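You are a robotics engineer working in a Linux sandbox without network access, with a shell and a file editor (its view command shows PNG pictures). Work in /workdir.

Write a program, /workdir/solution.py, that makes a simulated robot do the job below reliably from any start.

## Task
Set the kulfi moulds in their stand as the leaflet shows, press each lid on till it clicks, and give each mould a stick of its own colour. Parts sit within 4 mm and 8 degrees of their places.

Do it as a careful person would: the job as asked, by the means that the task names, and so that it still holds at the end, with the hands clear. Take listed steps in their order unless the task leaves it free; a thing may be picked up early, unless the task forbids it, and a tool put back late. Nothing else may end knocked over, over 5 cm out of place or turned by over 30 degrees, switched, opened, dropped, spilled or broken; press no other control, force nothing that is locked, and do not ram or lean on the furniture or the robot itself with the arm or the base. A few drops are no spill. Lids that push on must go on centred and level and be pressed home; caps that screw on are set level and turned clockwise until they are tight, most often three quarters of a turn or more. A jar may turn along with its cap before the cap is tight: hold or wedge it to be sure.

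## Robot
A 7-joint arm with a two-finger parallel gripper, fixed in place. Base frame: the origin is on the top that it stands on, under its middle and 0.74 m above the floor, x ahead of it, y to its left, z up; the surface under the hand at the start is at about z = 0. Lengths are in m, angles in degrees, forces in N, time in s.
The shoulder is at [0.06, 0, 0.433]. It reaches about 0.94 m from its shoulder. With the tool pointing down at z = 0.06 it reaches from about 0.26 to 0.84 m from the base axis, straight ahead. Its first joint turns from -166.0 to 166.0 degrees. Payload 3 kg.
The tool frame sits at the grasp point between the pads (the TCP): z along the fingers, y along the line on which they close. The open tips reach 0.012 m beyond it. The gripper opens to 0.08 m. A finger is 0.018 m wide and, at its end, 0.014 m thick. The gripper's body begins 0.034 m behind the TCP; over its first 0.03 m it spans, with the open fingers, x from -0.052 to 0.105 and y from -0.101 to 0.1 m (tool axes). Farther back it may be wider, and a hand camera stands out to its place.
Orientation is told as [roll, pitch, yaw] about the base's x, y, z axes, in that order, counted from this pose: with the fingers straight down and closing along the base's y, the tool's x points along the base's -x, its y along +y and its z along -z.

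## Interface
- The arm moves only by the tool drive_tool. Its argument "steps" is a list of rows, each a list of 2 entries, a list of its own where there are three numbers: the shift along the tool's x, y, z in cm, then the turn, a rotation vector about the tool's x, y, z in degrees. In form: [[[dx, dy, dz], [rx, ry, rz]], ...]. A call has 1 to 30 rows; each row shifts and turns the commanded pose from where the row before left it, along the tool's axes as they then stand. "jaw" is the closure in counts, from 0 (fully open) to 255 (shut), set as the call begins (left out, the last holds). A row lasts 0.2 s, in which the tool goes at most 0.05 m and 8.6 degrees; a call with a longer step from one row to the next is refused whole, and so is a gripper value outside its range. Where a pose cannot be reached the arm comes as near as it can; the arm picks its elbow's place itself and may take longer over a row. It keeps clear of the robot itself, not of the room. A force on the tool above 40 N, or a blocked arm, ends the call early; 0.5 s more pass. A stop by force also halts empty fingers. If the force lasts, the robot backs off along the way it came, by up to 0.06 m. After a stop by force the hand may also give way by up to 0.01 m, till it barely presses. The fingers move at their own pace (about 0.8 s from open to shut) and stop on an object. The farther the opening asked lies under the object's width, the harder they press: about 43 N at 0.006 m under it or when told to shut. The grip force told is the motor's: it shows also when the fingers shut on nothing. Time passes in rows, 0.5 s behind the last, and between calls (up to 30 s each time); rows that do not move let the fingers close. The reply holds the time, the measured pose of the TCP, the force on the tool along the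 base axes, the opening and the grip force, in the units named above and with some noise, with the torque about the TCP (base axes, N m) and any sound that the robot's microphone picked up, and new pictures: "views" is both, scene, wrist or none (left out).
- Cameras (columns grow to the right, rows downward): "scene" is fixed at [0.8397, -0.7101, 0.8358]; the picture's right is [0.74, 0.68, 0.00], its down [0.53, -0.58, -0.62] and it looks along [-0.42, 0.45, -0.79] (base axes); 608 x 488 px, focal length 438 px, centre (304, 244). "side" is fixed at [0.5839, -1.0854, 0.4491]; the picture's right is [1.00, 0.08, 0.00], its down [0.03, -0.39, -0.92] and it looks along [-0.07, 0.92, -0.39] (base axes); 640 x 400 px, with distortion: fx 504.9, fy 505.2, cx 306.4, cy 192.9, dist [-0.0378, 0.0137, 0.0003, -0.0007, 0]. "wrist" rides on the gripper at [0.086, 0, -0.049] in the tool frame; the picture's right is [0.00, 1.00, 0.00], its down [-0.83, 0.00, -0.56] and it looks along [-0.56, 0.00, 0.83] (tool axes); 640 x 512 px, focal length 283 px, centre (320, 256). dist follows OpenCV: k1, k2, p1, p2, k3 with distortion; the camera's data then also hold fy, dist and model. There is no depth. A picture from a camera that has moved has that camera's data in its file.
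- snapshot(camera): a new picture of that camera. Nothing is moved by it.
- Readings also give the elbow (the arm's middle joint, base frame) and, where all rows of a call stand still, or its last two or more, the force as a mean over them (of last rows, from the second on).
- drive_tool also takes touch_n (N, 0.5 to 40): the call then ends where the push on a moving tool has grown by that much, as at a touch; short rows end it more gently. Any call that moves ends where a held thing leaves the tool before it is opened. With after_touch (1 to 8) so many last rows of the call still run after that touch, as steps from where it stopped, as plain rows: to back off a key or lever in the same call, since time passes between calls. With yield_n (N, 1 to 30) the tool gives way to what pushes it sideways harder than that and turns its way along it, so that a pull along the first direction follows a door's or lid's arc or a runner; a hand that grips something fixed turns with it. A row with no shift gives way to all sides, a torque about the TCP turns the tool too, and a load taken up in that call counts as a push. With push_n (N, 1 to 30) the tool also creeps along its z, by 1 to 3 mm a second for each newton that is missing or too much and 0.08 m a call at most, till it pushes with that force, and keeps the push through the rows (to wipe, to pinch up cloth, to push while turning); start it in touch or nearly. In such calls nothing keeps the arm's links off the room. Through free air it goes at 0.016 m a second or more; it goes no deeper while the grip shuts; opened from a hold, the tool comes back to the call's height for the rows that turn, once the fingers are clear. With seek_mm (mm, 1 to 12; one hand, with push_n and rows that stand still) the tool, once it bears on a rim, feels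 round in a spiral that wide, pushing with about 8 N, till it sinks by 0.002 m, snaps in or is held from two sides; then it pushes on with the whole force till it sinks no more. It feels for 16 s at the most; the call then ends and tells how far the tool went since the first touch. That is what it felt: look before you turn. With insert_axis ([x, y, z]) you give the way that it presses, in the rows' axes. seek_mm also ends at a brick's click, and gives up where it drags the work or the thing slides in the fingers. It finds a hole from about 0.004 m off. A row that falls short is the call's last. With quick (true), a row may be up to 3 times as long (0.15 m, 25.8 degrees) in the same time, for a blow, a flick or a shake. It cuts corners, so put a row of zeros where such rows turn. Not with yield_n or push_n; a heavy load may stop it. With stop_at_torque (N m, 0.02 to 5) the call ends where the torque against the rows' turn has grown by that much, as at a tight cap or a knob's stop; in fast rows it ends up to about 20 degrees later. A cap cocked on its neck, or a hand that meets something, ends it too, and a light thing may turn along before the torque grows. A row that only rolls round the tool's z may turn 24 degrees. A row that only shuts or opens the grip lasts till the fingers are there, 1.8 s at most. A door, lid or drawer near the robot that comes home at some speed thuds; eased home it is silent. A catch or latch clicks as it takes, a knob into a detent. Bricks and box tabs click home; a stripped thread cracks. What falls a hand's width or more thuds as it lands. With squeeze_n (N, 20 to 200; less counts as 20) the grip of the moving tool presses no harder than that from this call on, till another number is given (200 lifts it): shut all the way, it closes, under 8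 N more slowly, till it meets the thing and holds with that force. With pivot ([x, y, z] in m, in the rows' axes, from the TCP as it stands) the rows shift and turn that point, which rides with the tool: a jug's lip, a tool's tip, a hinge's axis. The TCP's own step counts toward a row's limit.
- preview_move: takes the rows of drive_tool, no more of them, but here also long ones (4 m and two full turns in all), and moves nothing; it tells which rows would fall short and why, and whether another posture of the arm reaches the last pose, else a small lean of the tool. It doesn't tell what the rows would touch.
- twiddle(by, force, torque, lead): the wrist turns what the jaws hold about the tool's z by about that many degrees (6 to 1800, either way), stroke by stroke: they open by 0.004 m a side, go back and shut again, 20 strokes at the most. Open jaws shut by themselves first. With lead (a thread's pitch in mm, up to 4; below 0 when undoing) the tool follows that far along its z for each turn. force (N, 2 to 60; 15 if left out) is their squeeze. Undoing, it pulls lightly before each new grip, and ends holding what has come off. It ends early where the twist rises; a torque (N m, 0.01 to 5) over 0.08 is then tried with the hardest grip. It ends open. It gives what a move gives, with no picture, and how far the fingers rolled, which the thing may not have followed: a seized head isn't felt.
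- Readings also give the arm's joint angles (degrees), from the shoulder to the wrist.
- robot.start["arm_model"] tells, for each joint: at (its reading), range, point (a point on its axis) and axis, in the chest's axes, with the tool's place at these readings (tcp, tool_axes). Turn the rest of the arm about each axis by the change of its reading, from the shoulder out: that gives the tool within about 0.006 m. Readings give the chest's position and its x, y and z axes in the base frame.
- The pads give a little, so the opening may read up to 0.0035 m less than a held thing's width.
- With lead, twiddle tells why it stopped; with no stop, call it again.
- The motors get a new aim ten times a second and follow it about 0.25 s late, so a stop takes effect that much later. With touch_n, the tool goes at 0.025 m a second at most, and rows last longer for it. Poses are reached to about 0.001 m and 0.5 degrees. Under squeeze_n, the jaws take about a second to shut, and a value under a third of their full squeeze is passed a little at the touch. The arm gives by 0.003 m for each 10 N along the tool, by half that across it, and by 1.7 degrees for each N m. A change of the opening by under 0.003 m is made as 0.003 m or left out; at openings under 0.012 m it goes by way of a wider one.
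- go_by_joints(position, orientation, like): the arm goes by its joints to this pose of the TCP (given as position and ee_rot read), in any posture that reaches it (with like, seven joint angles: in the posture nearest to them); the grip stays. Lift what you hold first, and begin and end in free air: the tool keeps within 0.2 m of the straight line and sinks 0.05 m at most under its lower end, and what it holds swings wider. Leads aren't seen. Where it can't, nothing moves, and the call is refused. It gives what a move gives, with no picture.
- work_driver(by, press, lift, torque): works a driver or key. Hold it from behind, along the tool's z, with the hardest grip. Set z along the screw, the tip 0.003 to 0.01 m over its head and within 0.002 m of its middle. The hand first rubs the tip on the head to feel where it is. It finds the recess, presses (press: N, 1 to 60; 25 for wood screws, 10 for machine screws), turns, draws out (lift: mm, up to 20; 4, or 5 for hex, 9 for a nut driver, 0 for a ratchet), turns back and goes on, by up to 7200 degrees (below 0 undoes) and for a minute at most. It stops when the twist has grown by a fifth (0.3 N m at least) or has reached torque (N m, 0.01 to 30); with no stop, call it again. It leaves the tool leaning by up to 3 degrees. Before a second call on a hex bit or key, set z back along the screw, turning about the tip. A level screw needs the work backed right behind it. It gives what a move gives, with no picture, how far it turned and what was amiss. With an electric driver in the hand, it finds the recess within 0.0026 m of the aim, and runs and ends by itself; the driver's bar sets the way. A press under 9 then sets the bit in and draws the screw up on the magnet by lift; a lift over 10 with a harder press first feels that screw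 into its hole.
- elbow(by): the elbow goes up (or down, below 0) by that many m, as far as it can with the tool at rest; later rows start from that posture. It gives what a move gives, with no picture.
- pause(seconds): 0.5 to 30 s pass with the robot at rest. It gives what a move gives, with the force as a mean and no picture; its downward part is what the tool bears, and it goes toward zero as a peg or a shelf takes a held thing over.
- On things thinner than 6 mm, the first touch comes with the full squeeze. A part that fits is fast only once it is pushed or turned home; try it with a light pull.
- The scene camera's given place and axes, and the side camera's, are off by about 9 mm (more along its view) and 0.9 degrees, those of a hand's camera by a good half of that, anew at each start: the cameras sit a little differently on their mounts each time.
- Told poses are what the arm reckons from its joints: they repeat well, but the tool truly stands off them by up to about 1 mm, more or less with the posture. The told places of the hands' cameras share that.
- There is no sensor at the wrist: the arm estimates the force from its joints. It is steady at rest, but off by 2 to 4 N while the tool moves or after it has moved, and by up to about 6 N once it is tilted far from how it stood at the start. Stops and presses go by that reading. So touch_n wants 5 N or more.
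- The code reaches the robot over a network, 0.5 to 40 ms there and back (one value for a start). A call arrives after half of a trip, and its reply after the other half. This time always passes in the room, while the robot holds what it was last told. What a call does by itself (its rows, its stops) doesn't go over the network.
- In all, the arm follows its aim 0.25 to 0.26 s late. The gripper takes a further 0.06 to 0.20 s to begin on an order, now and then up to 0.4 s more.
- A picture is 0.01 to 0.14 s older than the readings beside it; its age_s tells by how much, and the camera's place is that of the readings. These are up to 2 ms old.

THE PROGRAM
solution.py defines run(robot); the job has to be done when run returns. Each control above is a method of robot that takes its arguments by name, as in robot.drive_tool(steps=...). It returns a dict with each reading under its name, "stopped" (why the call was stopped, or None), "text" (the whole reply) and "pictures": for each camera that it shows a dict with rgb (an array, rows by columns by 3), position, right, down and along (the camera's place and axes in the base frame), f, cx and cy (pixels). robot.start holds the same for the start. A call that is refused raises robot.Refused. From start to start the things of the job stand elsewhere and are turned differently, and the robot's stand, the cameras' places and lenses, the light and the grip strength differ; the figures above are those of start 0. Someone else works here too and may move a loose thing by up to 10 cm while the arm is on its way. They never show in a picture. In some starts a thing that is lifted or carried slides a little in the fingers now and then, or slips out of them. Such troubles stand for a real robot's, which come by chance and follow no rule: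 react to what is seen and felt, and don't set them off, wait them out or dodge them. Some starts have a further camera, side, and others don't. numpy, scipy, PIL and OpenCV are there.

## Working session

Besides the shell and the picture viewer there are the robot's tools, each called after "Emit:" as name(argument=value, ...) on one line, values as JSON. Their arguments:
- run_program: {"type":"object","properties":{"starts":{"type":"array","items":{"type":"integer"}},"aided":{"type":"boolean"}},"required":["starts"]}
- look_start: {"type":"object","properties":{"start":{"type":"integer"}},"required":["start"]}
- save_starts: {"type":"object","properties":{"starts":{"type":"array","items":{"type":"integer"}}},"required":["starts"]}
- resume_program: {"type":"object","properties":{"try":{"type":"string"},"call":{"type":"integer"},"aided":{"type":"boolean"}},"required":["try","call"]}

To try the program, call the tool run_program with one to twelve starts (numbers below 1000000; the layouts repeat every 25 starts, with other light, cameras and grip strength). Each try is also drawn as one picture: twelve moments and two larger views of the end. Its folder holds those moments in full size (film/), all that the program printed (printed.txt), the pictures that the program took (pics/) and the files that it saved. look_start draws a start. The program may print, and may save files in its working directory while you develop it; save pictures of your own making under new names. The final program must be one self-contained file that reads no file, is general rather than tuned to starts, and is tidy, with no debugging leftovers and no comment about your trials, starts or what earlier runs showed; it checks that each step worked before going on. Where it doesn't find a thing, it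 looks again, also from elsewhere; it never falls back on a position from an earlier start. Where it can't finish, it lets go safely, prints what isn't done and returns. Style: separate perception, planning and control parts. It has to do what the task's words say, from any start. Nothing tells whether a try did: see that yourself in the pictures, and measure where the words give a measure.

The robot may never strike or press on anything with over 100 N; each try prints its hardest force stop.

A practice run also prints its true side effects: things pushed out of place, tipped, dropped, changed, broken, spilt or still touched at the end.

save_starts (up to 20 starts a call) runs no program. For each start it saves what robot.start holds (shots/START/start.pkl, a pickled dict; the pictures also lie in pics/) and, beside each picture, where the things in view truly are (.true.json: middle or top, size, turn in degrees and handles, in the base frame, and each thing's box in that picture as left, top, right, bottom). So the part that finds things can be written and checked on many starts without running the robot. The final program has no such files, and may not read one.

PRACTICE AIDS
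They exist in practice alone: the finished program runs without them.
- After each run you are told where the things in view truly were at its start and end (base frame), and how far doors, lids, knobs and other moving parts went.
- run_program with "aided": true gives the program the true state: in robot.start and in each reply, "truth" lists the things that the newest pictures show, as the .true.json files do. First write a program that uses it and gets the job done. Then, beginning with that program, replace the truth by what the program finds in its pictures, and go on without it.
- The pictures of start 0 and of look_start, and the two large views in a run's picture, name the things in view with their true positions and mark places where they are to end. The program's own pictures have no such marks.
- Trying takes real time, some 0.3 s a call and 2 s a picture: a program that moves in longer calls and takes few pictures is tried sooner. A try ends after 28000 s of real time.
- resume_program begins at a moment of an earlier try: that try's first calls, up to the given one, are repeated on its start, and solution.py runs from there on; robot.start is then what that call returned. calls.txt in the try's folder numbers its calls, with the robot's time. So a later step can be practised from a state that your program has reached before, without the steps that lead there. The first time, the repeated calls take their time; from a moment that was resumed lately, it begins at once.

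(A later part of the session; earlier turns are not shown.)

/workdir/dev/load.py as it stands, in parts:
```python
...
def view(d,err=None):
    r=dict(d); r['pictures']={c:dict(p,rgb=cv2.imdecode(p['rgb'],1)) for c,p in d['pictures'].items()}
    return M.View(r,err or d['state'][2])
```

```bash
cd /workdir && cat src/p2_plan.py src/p3_ctrl.py
```

```text
# ======================================================================================
# Planning: the arm's reach
# ======================================================================================

SHOULDER = np.array([0.06, 0.0, 0.433])
UPPER_ARM, FOREARM, CRANK, WRIST_SIDE, WRIST_LENGTH = 0.316, 0.384, 0.0825, 0.088, 0.207
JOINT_LOW = np.array([-155.0, -95.0, -155.0, 36.0, -85.0, -29.0, -202.0])
JOINT_HIGH = np.array([155.0, 96.0, 155.0, 172.0, 85.0, 170.0, 112.0])
ROLLS = np.radians(np.arange(JOINT_LOW[6], JOINT_HIGH[6], 2.0))
TRANSIT = 0.32


def slack(joints):
    return np.minimum(joints - JOINT_LOW, JOINT_HIGH - joints).min(-1)


def posture(pose, at_ease=False):
    """The joint angles with the elbow upright that reach a pose, or None; at ease they keep off the limits."""
    margin = 5.0 if at_ease else 0.0
    q7, branch = np.tile(ROLLS, 2), np.repeat([1.0, -1.0], len(ROLLS))
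    along = pose.R[:, 2]
    side = np.outer(-np.cos(q7), pose.R[:, 0]) + np.outer(np.sin(q7), pose.R[:, 1])
    wrist = pose.p - WRIST_LENGTH * along - WRIST_SIDE * side - SHOULDER
    first, second = np.hypot(UPPER_ARM, CRANK), np.hypot(FOREARM, CRANK)
    with np.errstate(invalid="ignore"):
        q4 = (np.arccos((dot(wrist, wrist) - first ** 2 - second ** 2) / (2 * first * second))
              + np.arctan(CRANK / UPPER_ARM) + np.arctan(CRANK / FOREARM))
        cos, sin = np.cos(q4)[:, None], np.sin(q4)[:, None]
        ahead = UPPER_ARM * cos + CRANK * sin + FOREARM
        aside = CRANK * cos - UPPER_ARM * sin - CRANK
        q6 = (np.arctan2(dot(side, wrist), wrist @ along)
              + branch * np.arccos(ahead[:, 0] / np.hypot(dot(side, wrist), wrist @ along)))
    forearm = np.outer(np.cos(q6), along) + np.sin(q6)[:, None] * side
    across = (wrist - ahead * forearm) / aside
    upper, crank = cos * forearm - sin * across, sin * forearm + cos * across
    elbow_axis, wrist_axis = np.cross(forearm, across), np.cross(side, along)
    q5 = np.arctan2(dot(np.cross(forearm, elbow_axis), wrist_axis), dot(elbow_axis, wrist_axis))
    sign = np.where(dot(upper[:, :2], crank[:, :2]) * upper[:, 2] < 0, -1.0, 1.0)
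    q2 = sign * np.arccos(np.clip(upper[:, 2], -1, 1))
    q1 = np.arctan2(sign * upper[:, 1], sign * upper[:, 0])
    level = np.c_[np.cos(q2) * np.cos(q1), np.cos(q2) * np.sin(q1), -np.sin(q2)]
    q3 = np.arctan2(dot(np.cross(upper, level), crank), dot(level, crank))
    joints = np.degrees(np.c_[q1, q2, q3, q4, q5, q6, q7])
    usable = (slack(joints) >= margin) & (np.abs(elbow_axis[:, 2]) < 0.1) & (np.cross(wrist, elbow_axis)[:, 2] > 0)
    if not usable.any():
        return None
    cost = np.abs(elbow_axis[:, 2]) + np.abs(q5) / 20 + np.abs(q3) / 20
    return joints[np.where(usable, cost, np.inf).argmin()]


def staging(pose):
    """A pose above this one, at the transit height if may be, where a swing by the joints can begin or end."""
    outward = turn("z", azimuth(pose.p - SHOULDER))[:, 0]
    stops = [pose.shifted(height * UP + out * outward) for height in np.linspace(max(0.0, TRANSIT - pose.p[2]), 0.0, 6)
             for out in (0.0, 0.03, -0.03, 0.06, 0.09, -0.06, 0.12, 0.15)]
    return next((stop for at_ease in (True, False) for stop in stops if posture(stop, at_ease) is not None), None)


# ======================================================================================
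# Planning: keeping clear
# ======================================================================================

@dataclass
class Solid:
    """A block about a frame's origin, or an upright cylinder."""
    frame: Pose
    half: np.ndarray
    cylinder: bool = False

    @property
    def summit(self):
        return self.frame.p[2] + np.abs(self.frame.R[2]) @ self.half

    def distance(self, points):
        local = np.abs(self.frame.inward(points))
        if self.cylinder:
            excess = np.stack([np.hypot(local[..., 0], local[..., 1]), local[..., 2]], -1) - self.half[1:]
        else:
            excess = local - self.half
        return np.linalg.norm(np.maximum(excess, 0), axis=-1) + np.minimum(excess.max(-1), 0)


def block(frame, low, high):
    return Solid(Pose(frame.outward(np.add(low, high) / 2), frame.R), np.subtract(high, low) / 2)


def post(top, radius, height):
    return Solid(Pose(top - height / 2 * UP, np.eye(3)), np.array([radius, radius, height / 2]), True)


def obstacles(bench, without=()):
    base = on_bench((0.0, 0.0), 0.0)
    solids = [block(base, (-2, -2, -0.1), (2, 2, 0.0)),
              block(base, PLATE_LOW, PLATE_HIGH),
              post(at_height(SHOULDER, 0.5), 0.075, 0.5),
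              block(bench.stand, (*-STAND_HALF, 0.0), (*STAND_HALF, STAND_TOP))]
    if bench.leaflet is not None:
        half = SHEET_WIDTH / 2 + 0.01
        solids.append(block(sheet_frame(bench.leaflet), (-half, 0, -0.03), (half, SHEET_HEIGHT + 0.01, 0.012)))
    for tray in bench.trays:
        (left, front), (right, back) = TRAY_LOW, TRAY_HIGH
        solids += [block(tray, (left, front, 0.0), (right, back, TRAY_FLOOR)),
                   block(tray, (left, front, 0.0), (right, front + TRAY_WALL, TRAY_RIM)),
                   block(tray, (left, back - TRAY_WALL, 0.0), (right, back, TRAY_RIM)),
                   block(tray, (left, front, 0.0), (left + TRAY_WALL, back, TRAY_RIM)),
                   block(tray, (right - TRAY_WALL, front, 0.0), (right, back, TRAY_RIM)),
                   block(tray, (-0.101, STICK_ROW - 0.013, 0.0), (0.101, STICK_ROW + 0.013, TRAY_BAR))]
        solids += [post(tray.outward([k * TRAY_PITCH, 0, TRAY_RIM]), 0.02, TRAY_RIM) for k in (-1, 0, 1)]
    for part in bench.parts():
        if part not in without:
            solids.append(post(part.top, RADIUS[part.kind], HEIGHT[part.kind]))
            if part.kind == "lid":
                solids.append(post(part.top + BOSS_HEIGHT * UP, BOSS_RADIUS, BOSS_HEIGHT))
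    return solids


def clearance(solids, poses, points, enough=0.012):
    """The least gap between the solids and the tool's points at these poses, up to enough."""
    middle = (points.min(0) + points.max(0)) / 2
    size = np.linalg.norm(points - middle, axis=1).max()
    gap = enough
    for pose in poses:
        placed, centre = pose.outward(points), pose.outward(middle)
        lowest = placed[:, 2].min()
        for solid in solids:
            summit = solid.summit
            if summit + gap > lowest and solid.distance(centre) < size + gap:
                gap = min(gap, solid.distance(placed[placed[:, 2] < summit + gap]).min())
    return gap


def between(start, end, spacing=0.02, turning=10.0):
    """Poses on the straight way from one pose to the next, the last included."""
    swing = Rotation.from_matrix(end.R @ start.R.T).as_rotvec()
    count = int(max(1, np.ceil(np.linalg.norm(end.p - start.p) / spacing),
                    np.ceil(np.degrees(np.linalg.norm(swing)) / turning)))
    return [Pose(start.p + share * (end.p - start.p), Rotation.from_rotvec(share * swing).as_matrix() @ start.R)
            for share in np.arange(1, count + 1) / count]


# ======================================================================================
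# Planning: grasps and ways
# ======================================================================================

OPENING = {"mould": 0.056, "lid": 0.056, "stick": 0.030}
LIFT = {"mould": 0.025, "lid": 0.025, "stick": 0.046}
CRUISE = {"mould": 0.205, "lid": 0.160, "stick": 0.250}
LID_GRIP_DEPTH = 0.0075


@dataclass
class Grasp:
    """A way to take a part: down from entry by hover to grip, and back the same way."""
    heading: float
    lean: float
    entry: Pose
    hover: Pose
    grip: Pose
    merit: float = 0.0

    def shifted(self, shift):
        return replace(self, entry=self.entry.shifted(at_height(shift, 0.0)), hover=self.hover.shifted(shift),
                       grip=self.grip.shifted(shift))


def grip_pose(part, heading, lean):
    axes = tool_axes(heading, lean)
    if part.kind != "lid":
        depth = 0.005 if part.kind == "mould" else 0.015
        return Pose(part.top - depth * UP - axes @ [0.0, 0.0, 0.0035], axes)
    # A lid is low: the fingers' lowest corner goes to its middle, and may come to rest on the tray's rim.
    corner = np.array([FINGER_HALF_WIDTH * np.sign(lean), 0.0, FINGER_TIP])
    middle = corner * [0.85 * min(1.0, abs(lean) / 20.0), 1.0, 1.0]
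    low = part.top[2] - LID_GRIP_DEPTH
    return Pose(at_height(part.top - axes @ middle, low - (axes @ corner)[2]), axes)


def room_to_grip(part, solids, grip, hover):
    """The least gap round the open hand; the fingers, whose places are better known, are allowed nearer."""
    tall = [solid for solid in solids if solid.summit > TRAY_RIM + 1e-4]
    return min(clearance(solids, [grip, hover], HAND_BODY),
               clearance(tall, [grip], finger_points(OPENING[part.kind])) + 0.004)


def rate_grasp(part, solids, heading, lean):
    """The best grasp with this heading and lean, or None."""
    grip = grip_pose(part, heading, lean)
    hover = grip.raised(LIFT[part.kind])
    if posture(grip) is None or posture(hover) is None:
        return None
    gap = room_to_grip(part, solids, grip, hover)
    if gap < 0.002:
        return None
    sight_line = np.linspace(CAMERA_PLACE, hover.inward(part.top), 20)
    blind = clearance([block(upright(np.zeros(3)), PLATE_LOW, PLATE_HIGH)], [hover], sight_line) < 0.003
    held = grip.inward(part.top + part_points(part.kind))
    everything = np.concatenate([HAND_BODY, finger_points(OPENING[part.kind]), held])
    outward = azimuth(part.top - SHOULDER)
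    for out, swerve in ((0, 0), (0.04, 0), (0.08, 0), (0.08, 40), (0.08, -40), (0.13, 0), (0.13, 40), (0.13, -40)):
        entry = Pose(at_height(grip.p, CRUISE[part.kind]) + turn("z", outward + swerve)[:, 0] * out, grip.R)
        way = between(hover, entry)
        if all(posture(pose) is not None for pose in way[::-2]):
            way_gap = clearance(solids, way, everything)
            if way_gap > min(gap, 0.007) - 0.001:
                return Grasp(heading, lean, entry, hover, grip, min(gap, way_gap) - 0.01 * out - 0.004 * blind)
    return None


def plan_grasps(bench, part):
    """Grasps of a loose part, the best first: roomy, upright and with the wrist far from its stops."""
    solids = obstacles(bench, [part])
    outward = azimuth(part.top - SHOULDER)
    found = []
    for tilt in range(0, 50, 4):
        if found and max(grasp.merit for grasp in found) > 0.012 - 0.0003 * tilt - 0.002:
            break
        for lean in {tilt, -tilt}:
            for offset in range(-120, 220, 10):
                grasp = rate_grasp(part, solids, outward + offset, lean)
                if grasp:
                    grasp.merit -= 0.0003 * tilt + 0.00001 * abs(offset - 20)
                    found.append(grasp)
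    return sorted(found, key=lambda grasp: -grasp.merit)


def carry_way(start, start_heading, end, end_heading):
    """A straight way that turns about the vertical from one heading to the other, however far that is."""
    count = int(np.ceil(max(1e-3, abs(end_heading - start_heading)) / 60))
    swing = end_heading - start_heading
    rest = Rotation.from_matrix(turn("z", -swing) @ end.R @ start.R.T).as_rotvec()
    return [Pose(start.p + share * (end.p - start.p),
                 turn("z", share * swing) @ Rotation.from_rotvec(share * rest).as_matrix() @ start.R)
            for share in np.arange(1, count + 1) / count]


def lookout(hold, top, heading):
    """The pose over a place from which the camera sees it past the held part."""
    seat = hold.tool_pose(top, heading)
    ahead = turn("z", heading)[:, 0] * 0.0015 * max(0.0, -hold.lean)
    return Pose(at_height(seat.p + ahead, CRUISE[hold.part.kind]), seat.R)


def plan_placings(bench, hold, top, start, start_heading, without=()):
    """Headings with which a held part can be carried from start and set with its top here, the best first."""
    kind = hold.part.kind
    solids = obstacles(bench, [hold.part, *without])
    hand = np.concatenate([HAND_BODY, finger_points(OPENING[kind])])
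    laden = np.concatenate([hand, hold.frame.outward(part_points(kind))])
    outward = azimuth(top - SHOULDER)
    rated = []
    for offset in range(-120, 220, 10):
        heading = outward + offset
        seat, over = hold.tool_pose(top, heading), lookout(hold, top, heading)
        gap = clearance(solids, [seat, seat.raised(0.02), over], hand)
        if gap < 0.002:
            continue
        stops = [start] + carry_way(start, start_heading, over, heading)
        way = [pose for a, b in zip(stops, stops[1:]) for pose in between(a, b, 0.05, 30.0)]
        joints = [posture(pose) for pose in way + [seat]]
        if all(q is not None for q in joints) and clearance(solids, way, laden) > 0.005:
            strain = 0.00004 * abs(joints[-1][4]) + 0.0005 * max(0.0, 10.0 - slack(joints[-1]))
            rated.append((gap - 0.00002 * abs(heading - start_heading) - strain, heading))
    return [heading for _, heading in sorted(rated, reverse=True)]


def seat_of(bench, socket, kind):
    """Where the top of a part is when it is home in this place."""
    if kind == "mould":
        return bench.stand.outward(at_height(socket.local, STAND_FLOOR + MOULD_HEIGHT))
    if kind == "lid":
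        return socket.parts["mould"].top + LID_ROOF * UP
    return socket.parts["lid"].top + (BOSS_HEIGHT + HANDLE_LENGTH) * UP


def next_sockets(bench):
    """The kind of part that is due and the places that wait for it, in the leaflet's order."""
    for kind in HEIGHT:
        for row in (0, 1):
            waiting = [socket for socket in bench.sockets if socket.row == row and kind not in socket.parts]
            if waiting:
                return kind, waiting
    return None, []


def suits(part, socket):
    return part.kind == "lid" or part.colour == socket.colour


def plan_moves(bench, part, socket):
    """Grasps of a part from which it can be set in a place; headings tried in vain are left out."""
    top, solids = seat_of(bench, socket, part.kind), obstacles(bench)
    hand = np.concatenate([HAND_BODY, finger_points(FULL_OPENING)])
    grasps = [grasp for grasp in plan_grasps(bench, part)
              if all(abs(grasp.heading - tried) > 15 for tried in bench.headings_tried(part)[1:])]
    for grasp in grasps[:16]:
        hold, high = Hold(part, grasp.lean, grasp.grip.inward(part.top)), staging(grasp.entry)
        if (high is not None and clearance(solids, between(high, grasp.entry), hand) > 0.004
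                and plan_placings(bench, hold, top, grasp.entry, grasp.heading, socket.parts.values())):
            yield grasp


# ======================================================================================
# Planning: where to look from
# ======================================================================================

OVERVIEWS = [Pose(turn("z", bearing) @ [0.40, 0.0, 0.52], tool_axes(bearing, -18.0))
             for bearing in (0, 35, -35, 80, -80, 125, -125)]


def plan_views(bench, target, distance, wish, hold=None):
    """Headings and poses, the nearest to the wish first, from which the camera sees a target past the hand."""
    solids, outward = obstacles(bench), azimuth(target - SHOULDER)
    points, leans, gaze = np.concatenate([HAND_BODY, finger_points(FULL_OPENING)]), (0, -15, 15, -30, 30), -20
    if hold is not None:
        points, leans, gaze = np.concatenate([points, hold.frame.outward(part_points(hold.part.kind))]), [hold.lean], -10
    choices = [(outward + offset, lean) for offset in range(-110, 210, 10) for lean in leans]
    for heading, lean in sorted(choices, key=lambda choice: abs(wrap(choice[0] - wish)) + 3 * abs(choice[1])):
        axes = tool_axes(heading, lean)
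        pose = Pose(target - axes @ (CAMERA_PLACE + turn("y", gaze) @ UP * distance), axes)
        if posture(pose, True) is not None and clearance(solids, [pose, pose.raised(0.05)], points, 0.03) > 0.025:
            yield heading, pose


def plan_thumb(bench, socket):
    """The pose in which the shut fingers' tips rest on the boss of a place's lid, or None."""
    lid = socket.parts["lid"]
    solids, outward = obstacles(bench, socket.parts.values()), azimuth(lid.top - SHOULDER)
    for offset in (40, 0, 80, -40, 120):
        pose = Pose(lid.top + (BOSS_HEIGHT + FINGER_TIP) * UP, tool_axes(outward + offset))
        if posture(pose) is not None and clearance(solids, [pose], HAND_BODY) > 0.008:
            return pose
    return None


# ======================================================================================
# Control
# ======================================================================================

STILL = [[0.0, 0.0, 0.0], [0.0, 0.0, 0.0]]


def jaw_counts(opening):
    return int(round(255 * (1 - np.clip(opening / FULL_OPENING, 0, 1))))


def angle_between(a, b):
    return float(np.degrees(Rotation.from_matrix(a.R.T @ b.R).magnitude()))


class Arm:
    """Moves the tool to poses in the base frame, and keeps track of the commanded pose."""

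    def __init__(self, robot):
        self.robot = robot
        self.reading = robot.start
        self.aim = self.pose
        self.clicks = 0

    @property
    def pose(self):
        return told_pose(self.reading)

    @property
    def width(self):
        return self.reading["width"]

    @property
    def heading(self):
        """The tool's heading, counted on past a half turn as the wrist is wound."""
        joints = self.reading["joint angles"]
        wound = joints[0] + joints[2] - joints[6]
        return wound + wrap(azimuth(self.aim.R[:, 1]) - 90 - wound)

    def rows(self, way, step, turning):
        rows, at = [], self.aim
        for goal, length in zip(way, np.broadcast_to(step, len(way))):
            for pose in between(at, goal, length, turning):
                swing = Rotation.from_matrix(at.R.T @ pose.R).as_rotvec(degrees=True)
                rows.append(([(100 * at.inward(pose.p)).tolist(), swing.tolist()], pose))
                at = pose
        return rows

    def note(self, reading, aim):
        """Take in a reply; tell whether the tool came to its aim."""
        self.reading = reading
        self.clicks += any(line.startswith("heard") and ("snap" in line or "click" in line)
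                           for line in reading["text"].splitlines())
        arrived = (not reading["stopped"] and np.linalg.norm(self.pose.p - aim.p) < 0.004
                   and angle_between(self.pose, aim) < 2.0)
        self.aim = aim if arrived else self.pose
        return arrived

    def drive(self, way, step=0.035, turning=8.0, **options):
        """Go through these poses, in one length of step or one for each; tell whether the last was reached."""
        rows = self.rows(way, step, turning)
        for first in range(0, len(rows), 30):
            batch = rows[first:first + 30]
            if not self.note(self.robot.drive_tool(steps=[row for row, _ in batch], **options), batch[-1][1]):
                return False
        return True

    def move(self, way, **options):
        """Go through these poses, making up once for an aim that had drifted."""
        if not self.drive(way, **options):
            near = not self.reading["stopped"] and np.linalg.norm(self.pose.p - way[-1].p) < 0.03
            if not (near and self.drive(way[-1:], **dict(options, step=0.012))):
                raise Trouble(f"a move fell short: {self.reading['stopped'] or 'out of reach'}")

    def descend(self, pose, touch, slow):
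        """Go down to a pose, the last stretch slowly, or till a touch; tell how far above it the tool stopped."""
        way, steps = [pose.raised(slow), pose], [0.005, 0.0015]
        first = 0 if self.aim.p[2] > way[0].p[2] else 1
        if not self.drive(way[first:], step=steps[first:], touch_n=touch):
            self.aim = Pose(at_height(pose.p, self.pose.p[2]), pose.R)
        return self.pose.p[2] - pose.p[2]

    def can_drive(self, way):
        reply = self.robot.preview_move(steps=[row for row, _ in self.rows(way, 1.0, 90.0)])
        return "would fall short" not in reply

    def rise(self, height):
        """Go straight up, as near to this height as the arm gets."""
        if self.aim.p[2] < height - 0.005:
            self.drive([Pose(at_height(self.aim.p, height), self.aim.R)])
            if self.reading["stopped"]:
                raise Trouble(f"the hand could not rise: {self.reading['stopped']}")

    def fly_to(self, pose):
        """With an empty hand: up, over by the joints into the posture with the elbow upright, and down."""
        start, end = staging(self.aim), staging(pose)
        if end is None:
            raise Trouble("a pose is out of reach")
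        if start is None:
            self.rise(TRANSIT)
        elif np.linalg.norm(start.p - self.aim.p) > 0.005:
            self.move([start])
        angles = Rotation.from_matrix(end.R @ TOOL_DOWN).as_euler("xyz", degrees=True)
        try:
            reply = self.robot.go_by_joints(position=end.p.tolist(), orientation=angles.tolist(),
                                            like=posture(end).tolist())
        except self.robot.Refused as refusal:
            raise Trouble(f"a swing was refused: {refusal}") from refusal
        if not self.note(reply, end):
            raise Trouble(f"a swing fell short: {reply['stopped']}")
        if np.linalg.norm(end.p - pose.p) > 0.001:
            self.move([pose])

    def set_jaws(self, opening, **options):
        self.note(self.robot.drive_tool(steps=[STILL], jaw=jaw_counts(opening), **options), self.aim)

    def press(self, force, rows, **options):
        """Push straight down with this force."""
        reply = self.robot.drive_tool(steps=[STILL] * rows, push_n=force,
                                      insert_axis=(self.aim.R.T @ -UP).tolist(), **options)
        self.note(reply, told_pose(reply))

    def picture(self):
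        """A reading with a picture of the wrist camera, taken at rest."""
        self.note(self.robot.drive_tool(steps=[STILL], views="wrist"), self.aim)
        return self.reading
```

```bash
cd /workdir && cat src/p4_job.py
```

```text
# ======================================================================================
# The job
# ======================================================================================

SQUEEZE, GUARD, TOUCH, LID_PRESS, STICK_PRESS = 30, 8, 6, 28, 15
GRIP_WIDTH = {"mould": (0.036, 0.045), "lid": (0.041, 0.052), "stick": (0.007, 0.015)}
ABOVE = {"mould": 0.052, "lid": 0.036, "stick": 0.072}
TRIES_IN_A_ROW, TRIES_IN_ALL = 6, 30


class Job:
    def __init__(self, robot):
        self.arm = Arm(robot)
        self.bench = Bench(sockets=[Socket(row, column) for row in (0, 1) for column in range(3)])
        self.mount_error = upright(np.zeros(3))
        self.hold = None
        self.grasp = None
        self.goal = None

    # ---- looking round ----

    def look(self):
        return View(self.arm.picture(), self.mount_error)

    def past_hold(self, view):
        """The view less what the held part hides."""
        return view.less([view.tool.then(self.hold.frame).outward(part_points(self.hold.part.kind))])

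    def look_at(self, target, distance, wish):
        """A view of a target, or None if the hand can't get to see it; a held part stays upright."""
        arm = self.arm
        for heading, pose in plan_views(self.bench, target, distance, wish, self.hold):
            if self.hold is None:
                arm.fly_to(pose)
                return self.look()
            arm.rise(TRANSIT)
            way = carry_way(arm.aim, arm.heading, pose, heading)
            if arm.can_drive(way):
                arm.move(way)
                return self.past_hold(self.look())
        return None

    def search_stand(self):
        for pose in OVERVIEWS:
            self.arm.fly_to(pose)
            stand = find_stand(self.look(), self.bench)
            if stand is not None:
                return self.bench.move_stand(stand).stand
        raise Trouble("the stand was not found")

    def calibrate_camera(self, rise):
        """Look at the stand from all sides to learn how the camera sits on the hand; return those views."""
        stand = self.search_stand()
        outward = azimuth(stand.p - SHOULDER)
        offsets = sorted(np.clip((stand.yaw + 90 * k - outward + 135) % 360 - 135, -110, 200) for k in range(4))
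        readings = []
        for offset in offsets:
            lengthwise = abs(wrap(2 * (outward + offset - stand.yaw))) < 90
            pose = Pose(at_height(stand.p, rise + (0.22 if lengthwise else 0.30)), tool_axes(outward + offset))
            if posture(pose) is not None:
                self.arm.fly_to(pose)
                readings.append(self.arm.picture())
        views = [View(reading, self.mount_error) for reading in readings]
        self.bench.stand, self.mount_error = calibrate(views, self.bench)
        return [View(reading, self.mount_error) for reading in readings]

    def study_leaflet(self, views):
        """Find the leaflet, which tells the stand's back from its front, and read its plan."""
        bench = self.bench
        for side in (bench.stand, on_bench(bench.stand.p, bench.stand.yaw + 180)):
            view = max(views, key=lambda view: view.camera.R[:, 2] @ side.R[:, 1])
            bench.leaflet = find_leaflet(view, bench.sockets, side)
            if bench.leaflet is not None:
                bench.stand = side
                break
        else:
            raise Trouble("the leaflet was not found")
        plan = sheet_frame(bench.leaflet).outward(PLAN_MIDDLE + [0.0, 0.0, 0.02])
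        for distance, heading in ((0.19, 90), (0.22, 115), (0.22, 65)):
            view = self.look_at(plan, distance, bench.leaflet.yaw + heading)
            colours = view and read_leaflet(view, bench.sockets, bench.leaflet)
            if colours:
                for socket, colour in zip(bench.sockets, colours):
                    socket.colour = colour
                return
        raise Trouble("the leaflet could not be read")

    def lacking(self):
        """Whether fewer loose parts are known than the job still needs."""
        parts = self.bench.loose + ([self.hold.part] if self.hold else [])
        for kind in HEIGHT:
            for socket in self.bench.sockets:
                like = [part for part in parts if part.kind == kind and suits(part, socket)]
                waiting = [other for other in self.bench.sockets
                           if kind not in other.parts and (kind == "lid" or other.colour == socket.colour)]
                if len(like) < len(waiting):
                    return True
        return False

    def survey_parts(self):
        """Look to both sides of the stand, and farther round it while parts are missing."""
        bench = self.bench
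        sides = [(-0.25, 0.0, 90), (0.25, 0.0, 90)]
        farther = [(0.0, 0.05, 90), (-0.25, 0.0, 0), (0.25, 0.0, 180), (-0.15, -0.15, 90), (0.15, -0.15, 90),
                   (-0.40, 0.0, 180), (0.40, 0.0, 0), (-0.2, 0.1, 45), (0.2, 0.1, 135)]
        for count, (x, y, heading) in enumerate(sides + farther):
            if count >= len(sides) and not self.lacking():
                break
            view = self.look_at(bench.stand.outward([x, y, 0.04]), 0.34, bench.stand.yaw + heading)
            if view is not None:
                take_stock(bench, view)
                trays = find_trays(bench)
                bench.trays = trays + [old for old in bench.trays if all(apart(old.p, new.p) > 0.2 for new in trays)]

    def survey(self):
        """Learn where everything is; each new attempt looks from a little higher."""
        self.arm.rise(0.40)
        self.arm.set_jaws(FULL_OPENING)
        for rise in (0.0, 0.03, 0.06, 0.09):
            try:
                self.study_leaflet(self.calibrate_camera(rise))
                return self.survey_parts()
            except Trouble as trouble:
                print(f"Looking again: {trouble}")
                self.bench.stand = None
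        raise Trouble("the things were not found")

    def inspect_stand(self):
        """Find the stand anew, and make the record of what is in it agree with the views."""
        bench, views = self.bench, []
        distance, wish = (0.25, bench.stand.yaw + 90) if self.hold is None else (0.42, self.arm.heading)
        for heading in (wish, wish + 90, wish - 90):
            view = self.look_at(at_height(bench.stand.p, 0.08), distance, heading)
            stand = view and find_stand(view, bench)
            if stand:
                bench.move_stand(stand)
                views.append(view)
                if not any(self.doubts(socket, views) for socket in bench.sockets):
                    return
        if not views and self.hold is None:
            self.search_stand()
        if len(views) < 2:
            raise Trouble("the stand was not seen well")
        for socket in bench.sockets:
            for part in self.doubts(socket, views):
                if part in socket.parts.values():
                    del socket.parts[part.kind]
                    socket.clicked &= "lid" in socket.parts
                else:
                    socket.parts[part.kind] = part
                    bench.loose = [other for other in bench.loose if apart(other.top, part.top) > 0.01]

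    def doubts(self, socket, views):
        """The next part if all views show it in this place already, else its last part if none shows that."""
        due = [kind for kind in HEIGHT if kind not in socket.parts]
        if due:
            part = Part(due[0], "white" if due[0] == "lid" else socket.colour, seat_of(self.bench, socket, due[0]))
            if all(locate([view], self.bench, part, 0.001, NEW) is not None for view in views):
                return [part]
        last = socket.uppermost
        return [last] if last and all(locate([view], self.bench, last) is None for view in views) else []

    # ---- taking a part ----

    def choose_move(self):
        """The next part, its place and a grasp for it; the hand is then at that grasp's entry."""
        bench = self.bench
        kind, waiting = next_sockets(bench)

        def hardship(part):
            return len(bench.headings_tried(part)) // 2 + abs(apart(part.top, SHOULDER) - 0.52)

        for part in sorted((part for part in bench.loose if part.kind == kind), key=hardship):
            for socket in (socket for socket in waiting if suits(part, socket)):
                for grasp in plan_moves(bench, part, socket):
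                    bench.attempts.append((part.top, grasp.heading))
                    self.arm.fly_to(grasp.entry)
                    if self.arm.can_drive([grasp.hover, grasp.grip, grasp.hover, grasp.entry]):
                        return part, socket, grasp
        raise Trouble(f"no {kind} for the {waiting[0]} was found in reach")

    def follow(self, part, grasp, views):
        """The grasp for the part as the views now show it."""
        bench = self.bench
        take_stock(bench, views[-1])
        if part in bench.loose and share_in_sight(views[-1], bench, part) < 0.5:
            return grasp
        top = locate(views, bench, part, 0.002 if len(views) > 1 else 0.0002) if part in bench.loose else None
        if top is None:
            bench.loose = [other for other in bench.loose if other is not part]
            raise Trouble(f"the {part} is no longer where it was")
        part.top = top
        grasp = grasp.shifted(grip_pose(part, grasp.heading, grasp.lean).p - grasp.grip.p)
        if room_to_grip(part, obstacles(bench, [part]), grasp.grip, grasp.hover) < -0.001:
            raise Trouble(f"the way to the {part} is no longer free")
        return grasp

    def pick(self, part, grasp):
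        arm = self.arm
        arm.set_jaws(OPENING[part.kind])
        views = [self.look()]
        grasp = self.follow(part, grasp, views)
        entry = grasp.entry
        try:
            arm.move([entry, grasp.hover], touch_n=GUARD)
            views.append(self.look())
            grasp = self.follow(part, grasp, views)
            arm.move([grasp.hover], touch_n=GUARD)
            if arm.descend(grasp.grip, TOUCH, 0.007) > 0.0035:
                raise Trouble(f"the fingers did not get down to the {part}")
            if arm.reading["stopped"]:
                arm.move([arm.aim.raised(0.0005)])
            arm.set_jaws(0.0, squeeze_n=SQUEEZE)
            self.bench.loose.remove(part)
            if not self.grips(part):
                arm.set_jaws(OPENING[part.kind])
                raise Trouble(f"the fingers missed the {part}")
            self.hold, self.grasp = Hold(part, grasp.lean, arm.pose.inward(part.top) * [1, 0, 1]), grasp
        finally:
            if arm.aim.p[2] < grasp.hover.p[2]:
                arm.move([Pose(at_height(arm.aim.p, grasp.hover.p[2]), arm.aim.R)], step=0.012)
            arm.move([entry])

    def grips(self, part):
        low, high = GRIP_WIDTH[part.kind]
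        return low < self.arm.width < high

    # ---- setting a part in its place ----

    def carry_over(self, socket):
        """Bring the held part over its place; return the heading with which it is to go down."""
        arm, hold = self.arm, self.hold
        top = seat_of(self.bench, socket, hold.part.kind)
        arm.rise(CRUISE[hold.part.kind])
        for heading in plan_placings(self.bench, hold, top, arm.aim, arm.heading, socket.parts.values()):
            way = carry_way(arm.aim, arm.heading, lookout(hold, top, heading), heading)
            if arm.can_drive(way + [hold.tool_pose(top, heading)]):
                arm.move(way)
                return heading
        raise Trouble(f"no way was found for the {hold.part}")

    def take_aim(self, socket, heading, views):
        """The tool's pose for the held part to be home, by a new look at the part and at its place."""
        bench, kind, view = self.bench, self.hold.part.kind, self.look()
        hold = find_held(view, self.hold) if self.grips(self.hold.part) else None
        if hold is None:
            raise Trouble(f"the {self.hold.part} is not seen in the fingers")
        self.hold = hold
        views.append(self.past_hold(view))
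        below = socket.uppermost
        if below is None or len(views) > 1 and share_in_sight(views[-1], bench, below) < 0.35:
            stand = confirm_stand(views[-1], bench)
            if stand is None or below is not None and apart(stand.p, bench.stand.p) > 0.003:
                raise Trouble("the stand is no longer where it was")
            if below is None:
                bench.move_stand(stand)
        else:
            top = locate(views, bench, below)
            if top is None:
                raise Trouble(f"the {below} in the {socket} is not seen")
            below.top = top
        return hold.tool_pose(seat_of(bench, socket, kind), heading)

    def lower(self, seat):
        """Go down till the touch; tell how far above the seat that is."""
        return self.arm.descend(seat.raised(-0.003), TOUCH, 0.011) - 0.003

    def press(self, seat, force, rows, **options):
        self.arm.press(force, rows, **options)
        return self.arm.pose.p[2] - seat.p[2]

    def seat_mould(self, seat):
        if self.lower(seat) > 0.003 and self.press(seat, 10, 4, seek_mm=4) > 0.003:
            raise Trouble("a mould did not go down in its place")

    def seat_lid(self, seat):
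        """Set the lid on and press it; tell whether it clicked."""
        clicks = self.arm.clicks
        if self.lower(seat) > 0.0055 and self.press(seat, 10, 4, seek_mm=4) > 0.0055:
            raise Trouble("a lid did not go over its mould's rim")
        if self.arm.clicks == clicks:
            self.press(seat, LID_PRESS, 8)
        return self.arm.clicks > clicks

    def seat_stick(self, seat):
        self.arm.descend(seat.raised(0.052), TOUCH, 0.014)
        if self.arm.reading["stopped"] and self.press(seat, 8, 5) > 0.052:
            raise Trouble("a stick missed its lid's hole")
        short = self.lower(seat)
        if short > 0.002:
            short = self.press(seat, STICK_PRESS, 16)
        if short > 0.003:
            raise Trouble("a stick did not go home")

    def place(self, socket):
        arm, part, views = self.arm, self.hold.part, []
        heading = self.carry_over(socket)
        seat = self.take_aim(socket, heading, views)
        arm.move([Pose(at_height(seat.p, arm.aim.p[2]), seat.R), seat.raised(ABOVE[part.kind])], touch_n=GUARD)
        seat = self.take_aim(socket, heading, views)
        arm.move([seat.raised(ABOVE[part.kind])])
        if part.kind == "mould":
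            self.seat_mould(seat)
        elif part.kind == "lid":
            socket.clicked = self.seat_lid(seat)
        else:
            self.seat_stick(seat)
        if not self.grips(part):
            raise Trouble(f"the {part} left the fingers")
        part.top = seat_of(self.bench, socket, part.kind)
        socket.parts[part.kind] = part
        self.let_go()
        top = locate([self.look()], self.bench, part)
        if top is None:
            raise Trouble(f"the {part} is not seen in the {socket}")
        part.top = top

    def let_go(self):
        self.arm.set_jaws(OPENING[self.hold.part.kind])
        self.hold = None
        self.arm.move([self.arm.aim.raised(0.05)], step=0.017)

    def put_back(self):
        """Set the held part down where it was taken."""
        arm, part, grasp = self.arm, self.hold.part, self.grasp
        seat = self.hold.tool_pose(part.top, grasp.heading)
        entry, hover = Pose(grasp.entry.p, seat.R), seat.raised(LIFT[part.kind])
        arm.rise(CRUISE[part.kind])
        arm.move(carry_way(arm.aim, arm.heading, entry, grasp.heading))
        arm.move([hover], touch_n=GUARD)
        self.lower(seat)
        arm.set_jaws(OPENING[part.kind])
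        self.hold = None
        self.bench.loose.append(part)
        arm.move([hover, entry], step=[0.012, 0.035])

    def press_home(self, socket):
        """Press a lid that lies on its mould with the shut fingers, till it clicks."""
        arm, lid, clicks = self.arm, socket.parts["lid"], self.arm.clicks
        pose = plan_thumb(self.bench, socket)
        if pose is None:
            raise Trouble(f"the lid in the {socket} is out of reach")
        arm.fly_to(pose.raised(0.06))
        top = locate([self.look()], self.bench, lid, 0.002)
        if top is None:
            raise Trouble(f"the lid in the {socket} is not seen")
        pose = pose.shifted(at_height(top - lid.top, 0.0))
        arm.set_jaws(0.0)
        arm.move([pose.raised(0.06)])
        self.lower(pose)
        self.press(pose, LID_PRESS + 2, 10)
        arm.move([pose.raised(0.06)], step=0.015)
        arm.set_jaws(OPENING["lid"])
        socket.clicked = arm.clicks > clicks
        if not socket.clicked:
            raise Trouble(f"the lid in the {socket} did not click")

    # ---- the whole ----

    def undone(self):
        missing = [f"no {kind} in the {socket}" for kind in HEIGHT for socket in self.bench.sockets
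                   if kind not in socket.parts]
        return missing + [f"the lid in the {socket} has not clicked" for socket in self.unpressed()]

    def unpressed(self):
        return [socket for socket in self.bench.sockets if "lid" in socket.parts and not socket.clicked]

    def reorient(self):
        """After a step that went wrong: see anew how things stand."""
        if self.hold is not None and not self.grips(self.hold.part):
            self.hold = None
        self.arm.rise(CRUISE["stick"])
        if self.hold is None:
            self.arm.set_jaws(FULL_OPENING)
        self.inspect_stand()
        if self.hold is None and self.lacking():
            self.survey_parts()

    def step(self):
        """Do the next thing that is due."""
        if self.hold is None and self.unpressed():
            return self.press_home(self.unpressed()[0])
        if self.hold is None:
            part, self.goal, grasp = self.choose_move()
            self.pick(part, grasp)
        self.place(self.goal)

    def work(self):
        in_a_row, in_all, unsure = 0, 0, False
        while in_a_row < TRIES_IN_A_ROW and in_all < TRIES_IN_ALL:
            try:
                if unsure or not self.undone():
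                    self.reorient()
                if not self.undone():
                    return
                self.step()
                in_a_row, unsure = 0, False
            except (Trouble, self.arm.robot.Refused) as trouble:
                print(f"Looking again: {trouble}")
                in_a_row, in_all, unsure = in_a_row + 1, in_all + 1, True

    def finish(self):
        """End with an empty hand, clear of everything."""
        if self.hold is not None and self.grips(self.hold.part):
            self.put_back()
        self.arm.rise(TRANSIT)


def run(robot):
    job = Job(robot)
    for stage in ((job.survey, job.work), (job.finish,)):
        try:
            for action in stage:
                action()
        except (Trouble, robot.Refused) as trouble:
            print(f"Stopped: {trouble}")
    print("Not done: " + "; ".join(job.undone()) if job.undone() else "Done.")
```

```bash
cd /workdir && cat dev/load.py dev/rec.py dev/build.sh dev/ed.py dev/t23.py; ls dev runs; free -m
```

```text
import sys,types,pickle,time,numpy as np,cv2
sys.path.insert(0,'/workdir/dev')
from mont import mont
M=types.ModuleType('M'); sys.modules['M']=M
import os
exec(compile(''.join(open('/workdir/src/'+f).read() for f in sorted(os.listdir('/workdir/src')) if f.endswith('.py')),'/workdir/dev/all.py','exec'),M.__dict__)
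open('/workdir/dev/all.py','w').write(''.join(open('/workdir/src/'+f).read() for f in sorted(os.listdir('/workdir/src')) if f.endswith('.py')))
np.set_printoptions(precision=4,suppress=True,linewidth=170)
NOERR=M.Pose(np.zeros(3),np.eye(3))
def sockets(): return [M.Socket(r,c,None) for r in (0,1) for c in range(3)]
def draw(v,curves,sc=1.,mask=True,text=None):
    im=v.image.copy()
    if mask: im=im*(0.6+0.4*v.free[...,None])
    im=cv2.resize(np.clip(im,0,255).astype(np.uint8),None,fx=sc,fy=sc,interpolation=cv2.INTER_CUBIC)
    for c in curves:
        for s in v.project(c):
            if abs(s).max()<3000:
                p=np.round(((s+.5)*sc-.5)*16).astype(int); m=p.mean(0).astype(int)
                cv2.circle(im,tuple(map(int,m)),14,(255,0,0),-1,cv2.LINE_AA,4)
    im=np.ascontiguousarray(im[::-1,::-1])
    if text: cv2.putText(im,text,(5,22),0,.7,(255,255,0),2)
    return im
def unplain(o):
    if isinstance(o,dict):
        d={k:unplain(v) for k,v in o.items() if k!='_' and not (k=='attempts' and o.get('_')=='Part')}
        return getattr(M,o['_'])(**d) if '_' in o else d
    if isinstance(o,list): return [unplain(v) for v in o]
    return o
def log(run):
    import glob
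    f=sorted(glob.glob(f'/workdir/runs/{run}/out.pkl'))[-1]
    return [unplain(d) for d in pickle.load(open(f,'rb'))]
def view(d,err=None):
    r=dict(d); r['pictures']={c:dict(p,rgb=cv2.imdecode(p['rgb'],1)) for c,p in d['pictures'].items()}
    return M.View(r,err or d['state'][2])


# ---------------- dev only ----------------
import pickle, time, traceback
_run = run
LOG = []
class Proxy:
    def __init__(s, r): s._r = r; s.start = r.start; s.Refused = r.Refused; s.n = 0
    def __getattr__(s, name):
        f = getattr(s._r, name)
        def call(**k):
            s.n += 1
            r = f(**k); d = dict(r); d['call'] = name; d['n'] = s.n; d['args'] = k
            d['where'] = [fr.name for fr in traceback.extract_stack()[:-1] if fr.name not in ('run', 'call', 'traced')][-5:]
            if d.get('pictures'): d['pictures'] = {c: dict(p, rgb=cv2.imencode('.png', p['rgb'])[1]) for c, p in d['pictures'].items()}
            if JOB: d['state'] = copy.deepcopy((JOB[0].bench, JOB[0].hold, JOB[0].mount_error))
            LOG.append(d)
            return r
        return call
JOB = []
_init = Job.__init__
def init(s, robot): _init(s, robot); JOB.append(s)
Job.__init__ = init
def plain(o):
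    import dataclasses
    if dataclasses.is_dataclass(o): return {'_': type(o).__name__, **{k: plain(v) for k, v in vars(o).items()}}
    if isinstance(o, dict): return {k: plain(v) for k, v in o.items()}
    if isinstance(o, (list, tuple)): return [plain(v) for v in o]
    return o
def run(robot):
    t = time.process_time()
    try: _run(Proxy(robot))
    except Exception: print(traceback.format_exc()[-700:])
    finally:
        LOG.append({'call': 'end', 'state': (JOB[0].bench, JOB[0].hold, JOB[0].mount_error)})
        pickle.dump(plain(LOG), open('out.pkl', 'wb')); print('cpu %.0f' % (time.process_time() - t))
#!/bin/bash
cd /workdir; cat src/p*.py > solution.py
if [ "$1" != final ]; then cat dev/rec.py >> solution.py; fi
python -m pyflakes solution.py 2>/dev/null; python -c "import ast;ast.parse(open('/workdir/solution.py').read())"
def sub(path, old, new):
    path='/workdir/src/'+{'H':'p0_head','S':'p1_see','P':'p2_plan','C':'p3_ctrl','J':'p4_job'}[path]+'.py'
    s=open(path).read(); assert s.count(old)==1,(path,old,s.count(old)); open(path,'w').write(s.replace(old,new))
def cut(path, start, end, new):
    path='/workdir/src/'+{'H':'p0_head','S':'p1_see','P':'p2_plan','C':'p3_ctrl','J':'p4_job'}[path]+'.py'
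    s=open(path).read(); assert s.count(start)==1,(path,start,s.count(start)); a=s.index(start); b=s.index(end,a+1) if end else len(s)
    open(path,'w').write(s[:a]+new+s[b:])
# fit the shape constants with true heights
from load import *
TRUE={'mould':.083,'stick':.112,'lid':.020}
S={'mould':[],'stick':[],'lid':[]}
for run in ('015_start101','015_start105','015_start109','015_start110','015_start112','015_start121','015_start114'):
    L=log(run); cur=[]
    for i,d in enumerate(L[:-2]):
        h=d['state'][1]
        if 'choose_move' in d['where']: cur=[]; first=None
        if d.get('pictures') and 'pick' in d['where']: cur.append(view(d))
        if h and 'pick' in d['where'] and first is None:
            first=L[i-1]; p=M.Part(h.part.kind,h.part.colour,M.at_height(h.part.top,TRUE[h.part.kind])); tool=M.told_pose(first); held=[]
            S[p.kind].append([p,cur,tool,h.lean,held])
        if h and d.get('pictures') and 'take_aim' in d['where'] and not held: held.append(view(d))
names={'mould':['MOULD_RADIUS','MOUTH_RADIUS','BELLY_RADIUS','MOULD_FOOT_RADIUS','HEEL'],'stick':['CROWN_RADIUS','HANDLE_LENGTH','STICK_LENGTH','HANDLE_RADIUS','SHAFT_RADIUS','CHAMFER'],'lid':['LID_RADIUS','LID_HEIGHT','BOSS_HEIGHT','BOSS_RADIUS','BORE_RADIUS']}
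for kind,ns in names.items():
  for it in range(2):
    vs=[]
    for p,cur,tool,lean,held in S[kind]:
        q=M.refine(cur,p)
        for v in cur[-1:]: v.part=q; v.whole=False; vs.append(v)
        for v in held: v.part=M.Hold(q,tool.inward(q.top)*[1,0,1],lean).carried(v.tool); v.whole=True; vs.append(v)
    g=[getattr(M,n) for n in ns]
    def model(x,v):
        for n,a in zip(ns,x): setattr(M,n,a)
        return M.outline(v,v.part.moved(v.part.axes[:,2]*x[-1]*v.whole),v.whole)
    x=M.fit_edges(vs,model,g+[0],[.0005]*(len(g)+1),(3,2)); model(x,vs[0])
    print(kind,len(vs),dict(zip(ns+['dz held'],(x*1e3).round(2).tolist())))
dev:
all.py
base.py
build.sh
colstat.py
cs.py
e1.py
e2.py
e3.py
ed.py
ev.py
ex1.py
ex2.py
ex3.py
ex4.py
ex_drop.py
held.pkl
held_data.py
kin0.py
load.py
meas.py
meas2.py
meas3.py
mont.py
picks.py
pics.py
plantest.py
rec.py
sh.py
simbench.py
slides.py
slips.py
sv.py
t1.py
t10.py
t11.py
t12.py
t13.py
t14.py
t15.py
t16.py
t17.py
t18.py
t19.py
t2.py
t20.py
t21.py
t22.py
t23.py
t3.py
t4.py
t5.py
t6.py
t7.py
t8.py
t9.py
tr.py
truth.py
x0.npy

runs:
002_start1
004_start0
004_start1
005_start0
006_start17
007_start0
008_start3
009_start14
009_start17
009_start2
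009_start7
009_start8
010_start0
010_start3
011_start0
011_start3
012_start13
012_start14
012_start19
012_start3
013_start13
013_start14
013_start17
013_start19
014_start14
014_start15
014_start16
014_start19
014_start20
014_start4
015_start100
015_start101
015_start105
015_start106
015_start109
015_start110
015_start111
015_start112
015_start114
015_start118
015_start120
015_start121
016_start0
016_start1
016_start9
               total        used        free      shared  buff/cache   available
Mem:            3984         318        3720          13         139        3666
Swap:              0           0           0
```

```bash
cd /workdir/dev && python - <<'E'
s=open('t23.py').read()
s=s.replace("S={'mould'","def slim(d):\n    v=view(d); v.paint=None; return v\nS={'mould'").replace("cur.append(view(d))","cur.append(slim(d))").replace("held.append(view(d))","held.append(slim(d))")
s=s.replace("('015_start101','015_start105','015_start109','015_start110','015_start112','015_start121','015_start114')","('015_start101','015_start105','015_start109','015_start112')")
open('t23.py','w').write(s)
E
timeout 500 python t23.py; cat sh.py pics.py t18.py
```

```text
mould 48 {'MOULD_RADIUS': 20.79, 'MOUTH_RADIUS': 19.1, 'BELLY_RADIUS': 18.82, 'MOULD_FOOT_RADIUS': 13.8, 'HEEL': -73.5, 'dz held': 0.14}
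mould 48 {'MOULD_RADIUS': 20.76, 'MOUTH_RADIUS': 18.9, 'BELLY_RADIUS': 18.77, 'MOULD_FOOT_RADIUS': 13.76, 'HEEL': -73.27, 'dz held': 0.22}
stick 48 {'CROWN_RADIUS': 4.33, 'HANDLE_LENGTH': 44.08, 'STICK_LENGTH': 103.53, 'HANDLE_RADIUS': 6.11, 'SHAFT_RADIUS': 2.83, 'CHAMFER': 3.43, 'dz held': 0.19}
stick 48 {'CROWN_RADIUS': 4.42, 'HANDLE_LENGTH': 44.04, 'STICK_LENGTH': 103.44, 'HANDLE_RADIUS': 6.11, 'SHAFT_RADIUS': 2.82, 'CHAMFER': 3.32, 'dz held': 0.21}
lid 48 {'LID_RADIUS': 24.67, 'LID_HEIGHT': 12.02, 'BOSS_HEIGHT': 4.09, 'BOSS_RADIUS': 8.85, 'BORE_RADIUS': 5.25, 'dz held': 0.11}
lid 48 {'LID_RADIUS': 24.68, 'LID_HEIGHT': 12.02, 'BOSS_HEIGHT': 4.09, 'BOSS_RADIUS': 8.85, 'BORE_RADIUS': 5.27, 'dz held': 0.11}
from load import *
def overlay(d,b=None):
    v=view(d); bb,h,_=d['state']; bb=b or bb
    C=[M.outline_at(p.kind,M.upright(p.top),v) for p in bb.parts() if np.linalg.norm(p.top-v.camera.p)<.5]
    if h: C.append(M.outline_at(h.part.kind,v.tool.then(h.frame),v,True))
    return draw(v,C,1,mask=False,text=str(d['n'])+' '+d['where'][-3][:9])
if __name__=='__main__':
    L=log(sys.argv[1]); a,b=int(sys.argv[2]),int(sys.argv[3])
    ims=[overlay(d) for d in L[:-1] if a<=d['n']<=b and d.get('pictures')][:int(sys.argv[4]) if len(sys.argv)>4 else 6]
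    mont(ims,3 if len(ims)<=6 else 4,'/workdir/view/a.png',.85 if len(ims)<=6 else .7)
from load import *
from sh import overlay
# usage: pics.py run:n run:n ...   (first picture at or after n)
ims=[]; cache={}
for a in sys.argv[1:]:
    r,n=a.split(':')[:2]; L=cache.setdefault(r,None) or log(r); cache[r]=L
    k=int(a.split(':')[2]) if a.count(':')>1 else 1
    ims+=[overlay(d) for d in [d for d in L[:-1] if d['n']>=int(n) and d.get('pictures')][:k]]
mont(ims,3 if len(ims) in (5,6,9) else 2 if len(ims)<=4 else 4,'/workdir/view/a.png',1 if len(ims)<=4 else .8 if len(ims)<=6 else .65)
from load import *
ims=[]; cache={}
for a in sys.argv[1:]:
    r,n=a.split(':'); n=int(n); L=cache.get(r) or log(r); cache[r]=L
    d=L[n-1]; v=view(d); h0=d['state'][1]; h1=M.find_held(v,h0) or h0
    cs=[M.outline_at(h.part.kind,v.tool.then(h.frame),v,True) for h in (h0,h1)]
    sc=2; im=cv2.resize(np.clip(v.image,0,255).astype(np.uint8),None,fx=sc,fy=sc,interpolation=cv2.INTER_CUBIC)
    for c,col in zip(cs,((255,0,0),(0,0,255))):
        for s in v.project(c).mean(1): cv2.circle(im,tuple(map(int,np.round(((s+.5)*sc-.5)*16))),16,col,-1,cv2.LINE_AA,4)
    im=np.ascontiguousarray(im[::-1,::-1][100:800,440:840]); cv2.putText(im,'%s %d %.2f %.2f'%(r[-3:],n,*[v.snugness(c) for c in cs]),(5,22),0,.7,(255,255,0),2); ims.append(im)
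mont(ims,4,'/workdir/view/a.png',1)
```

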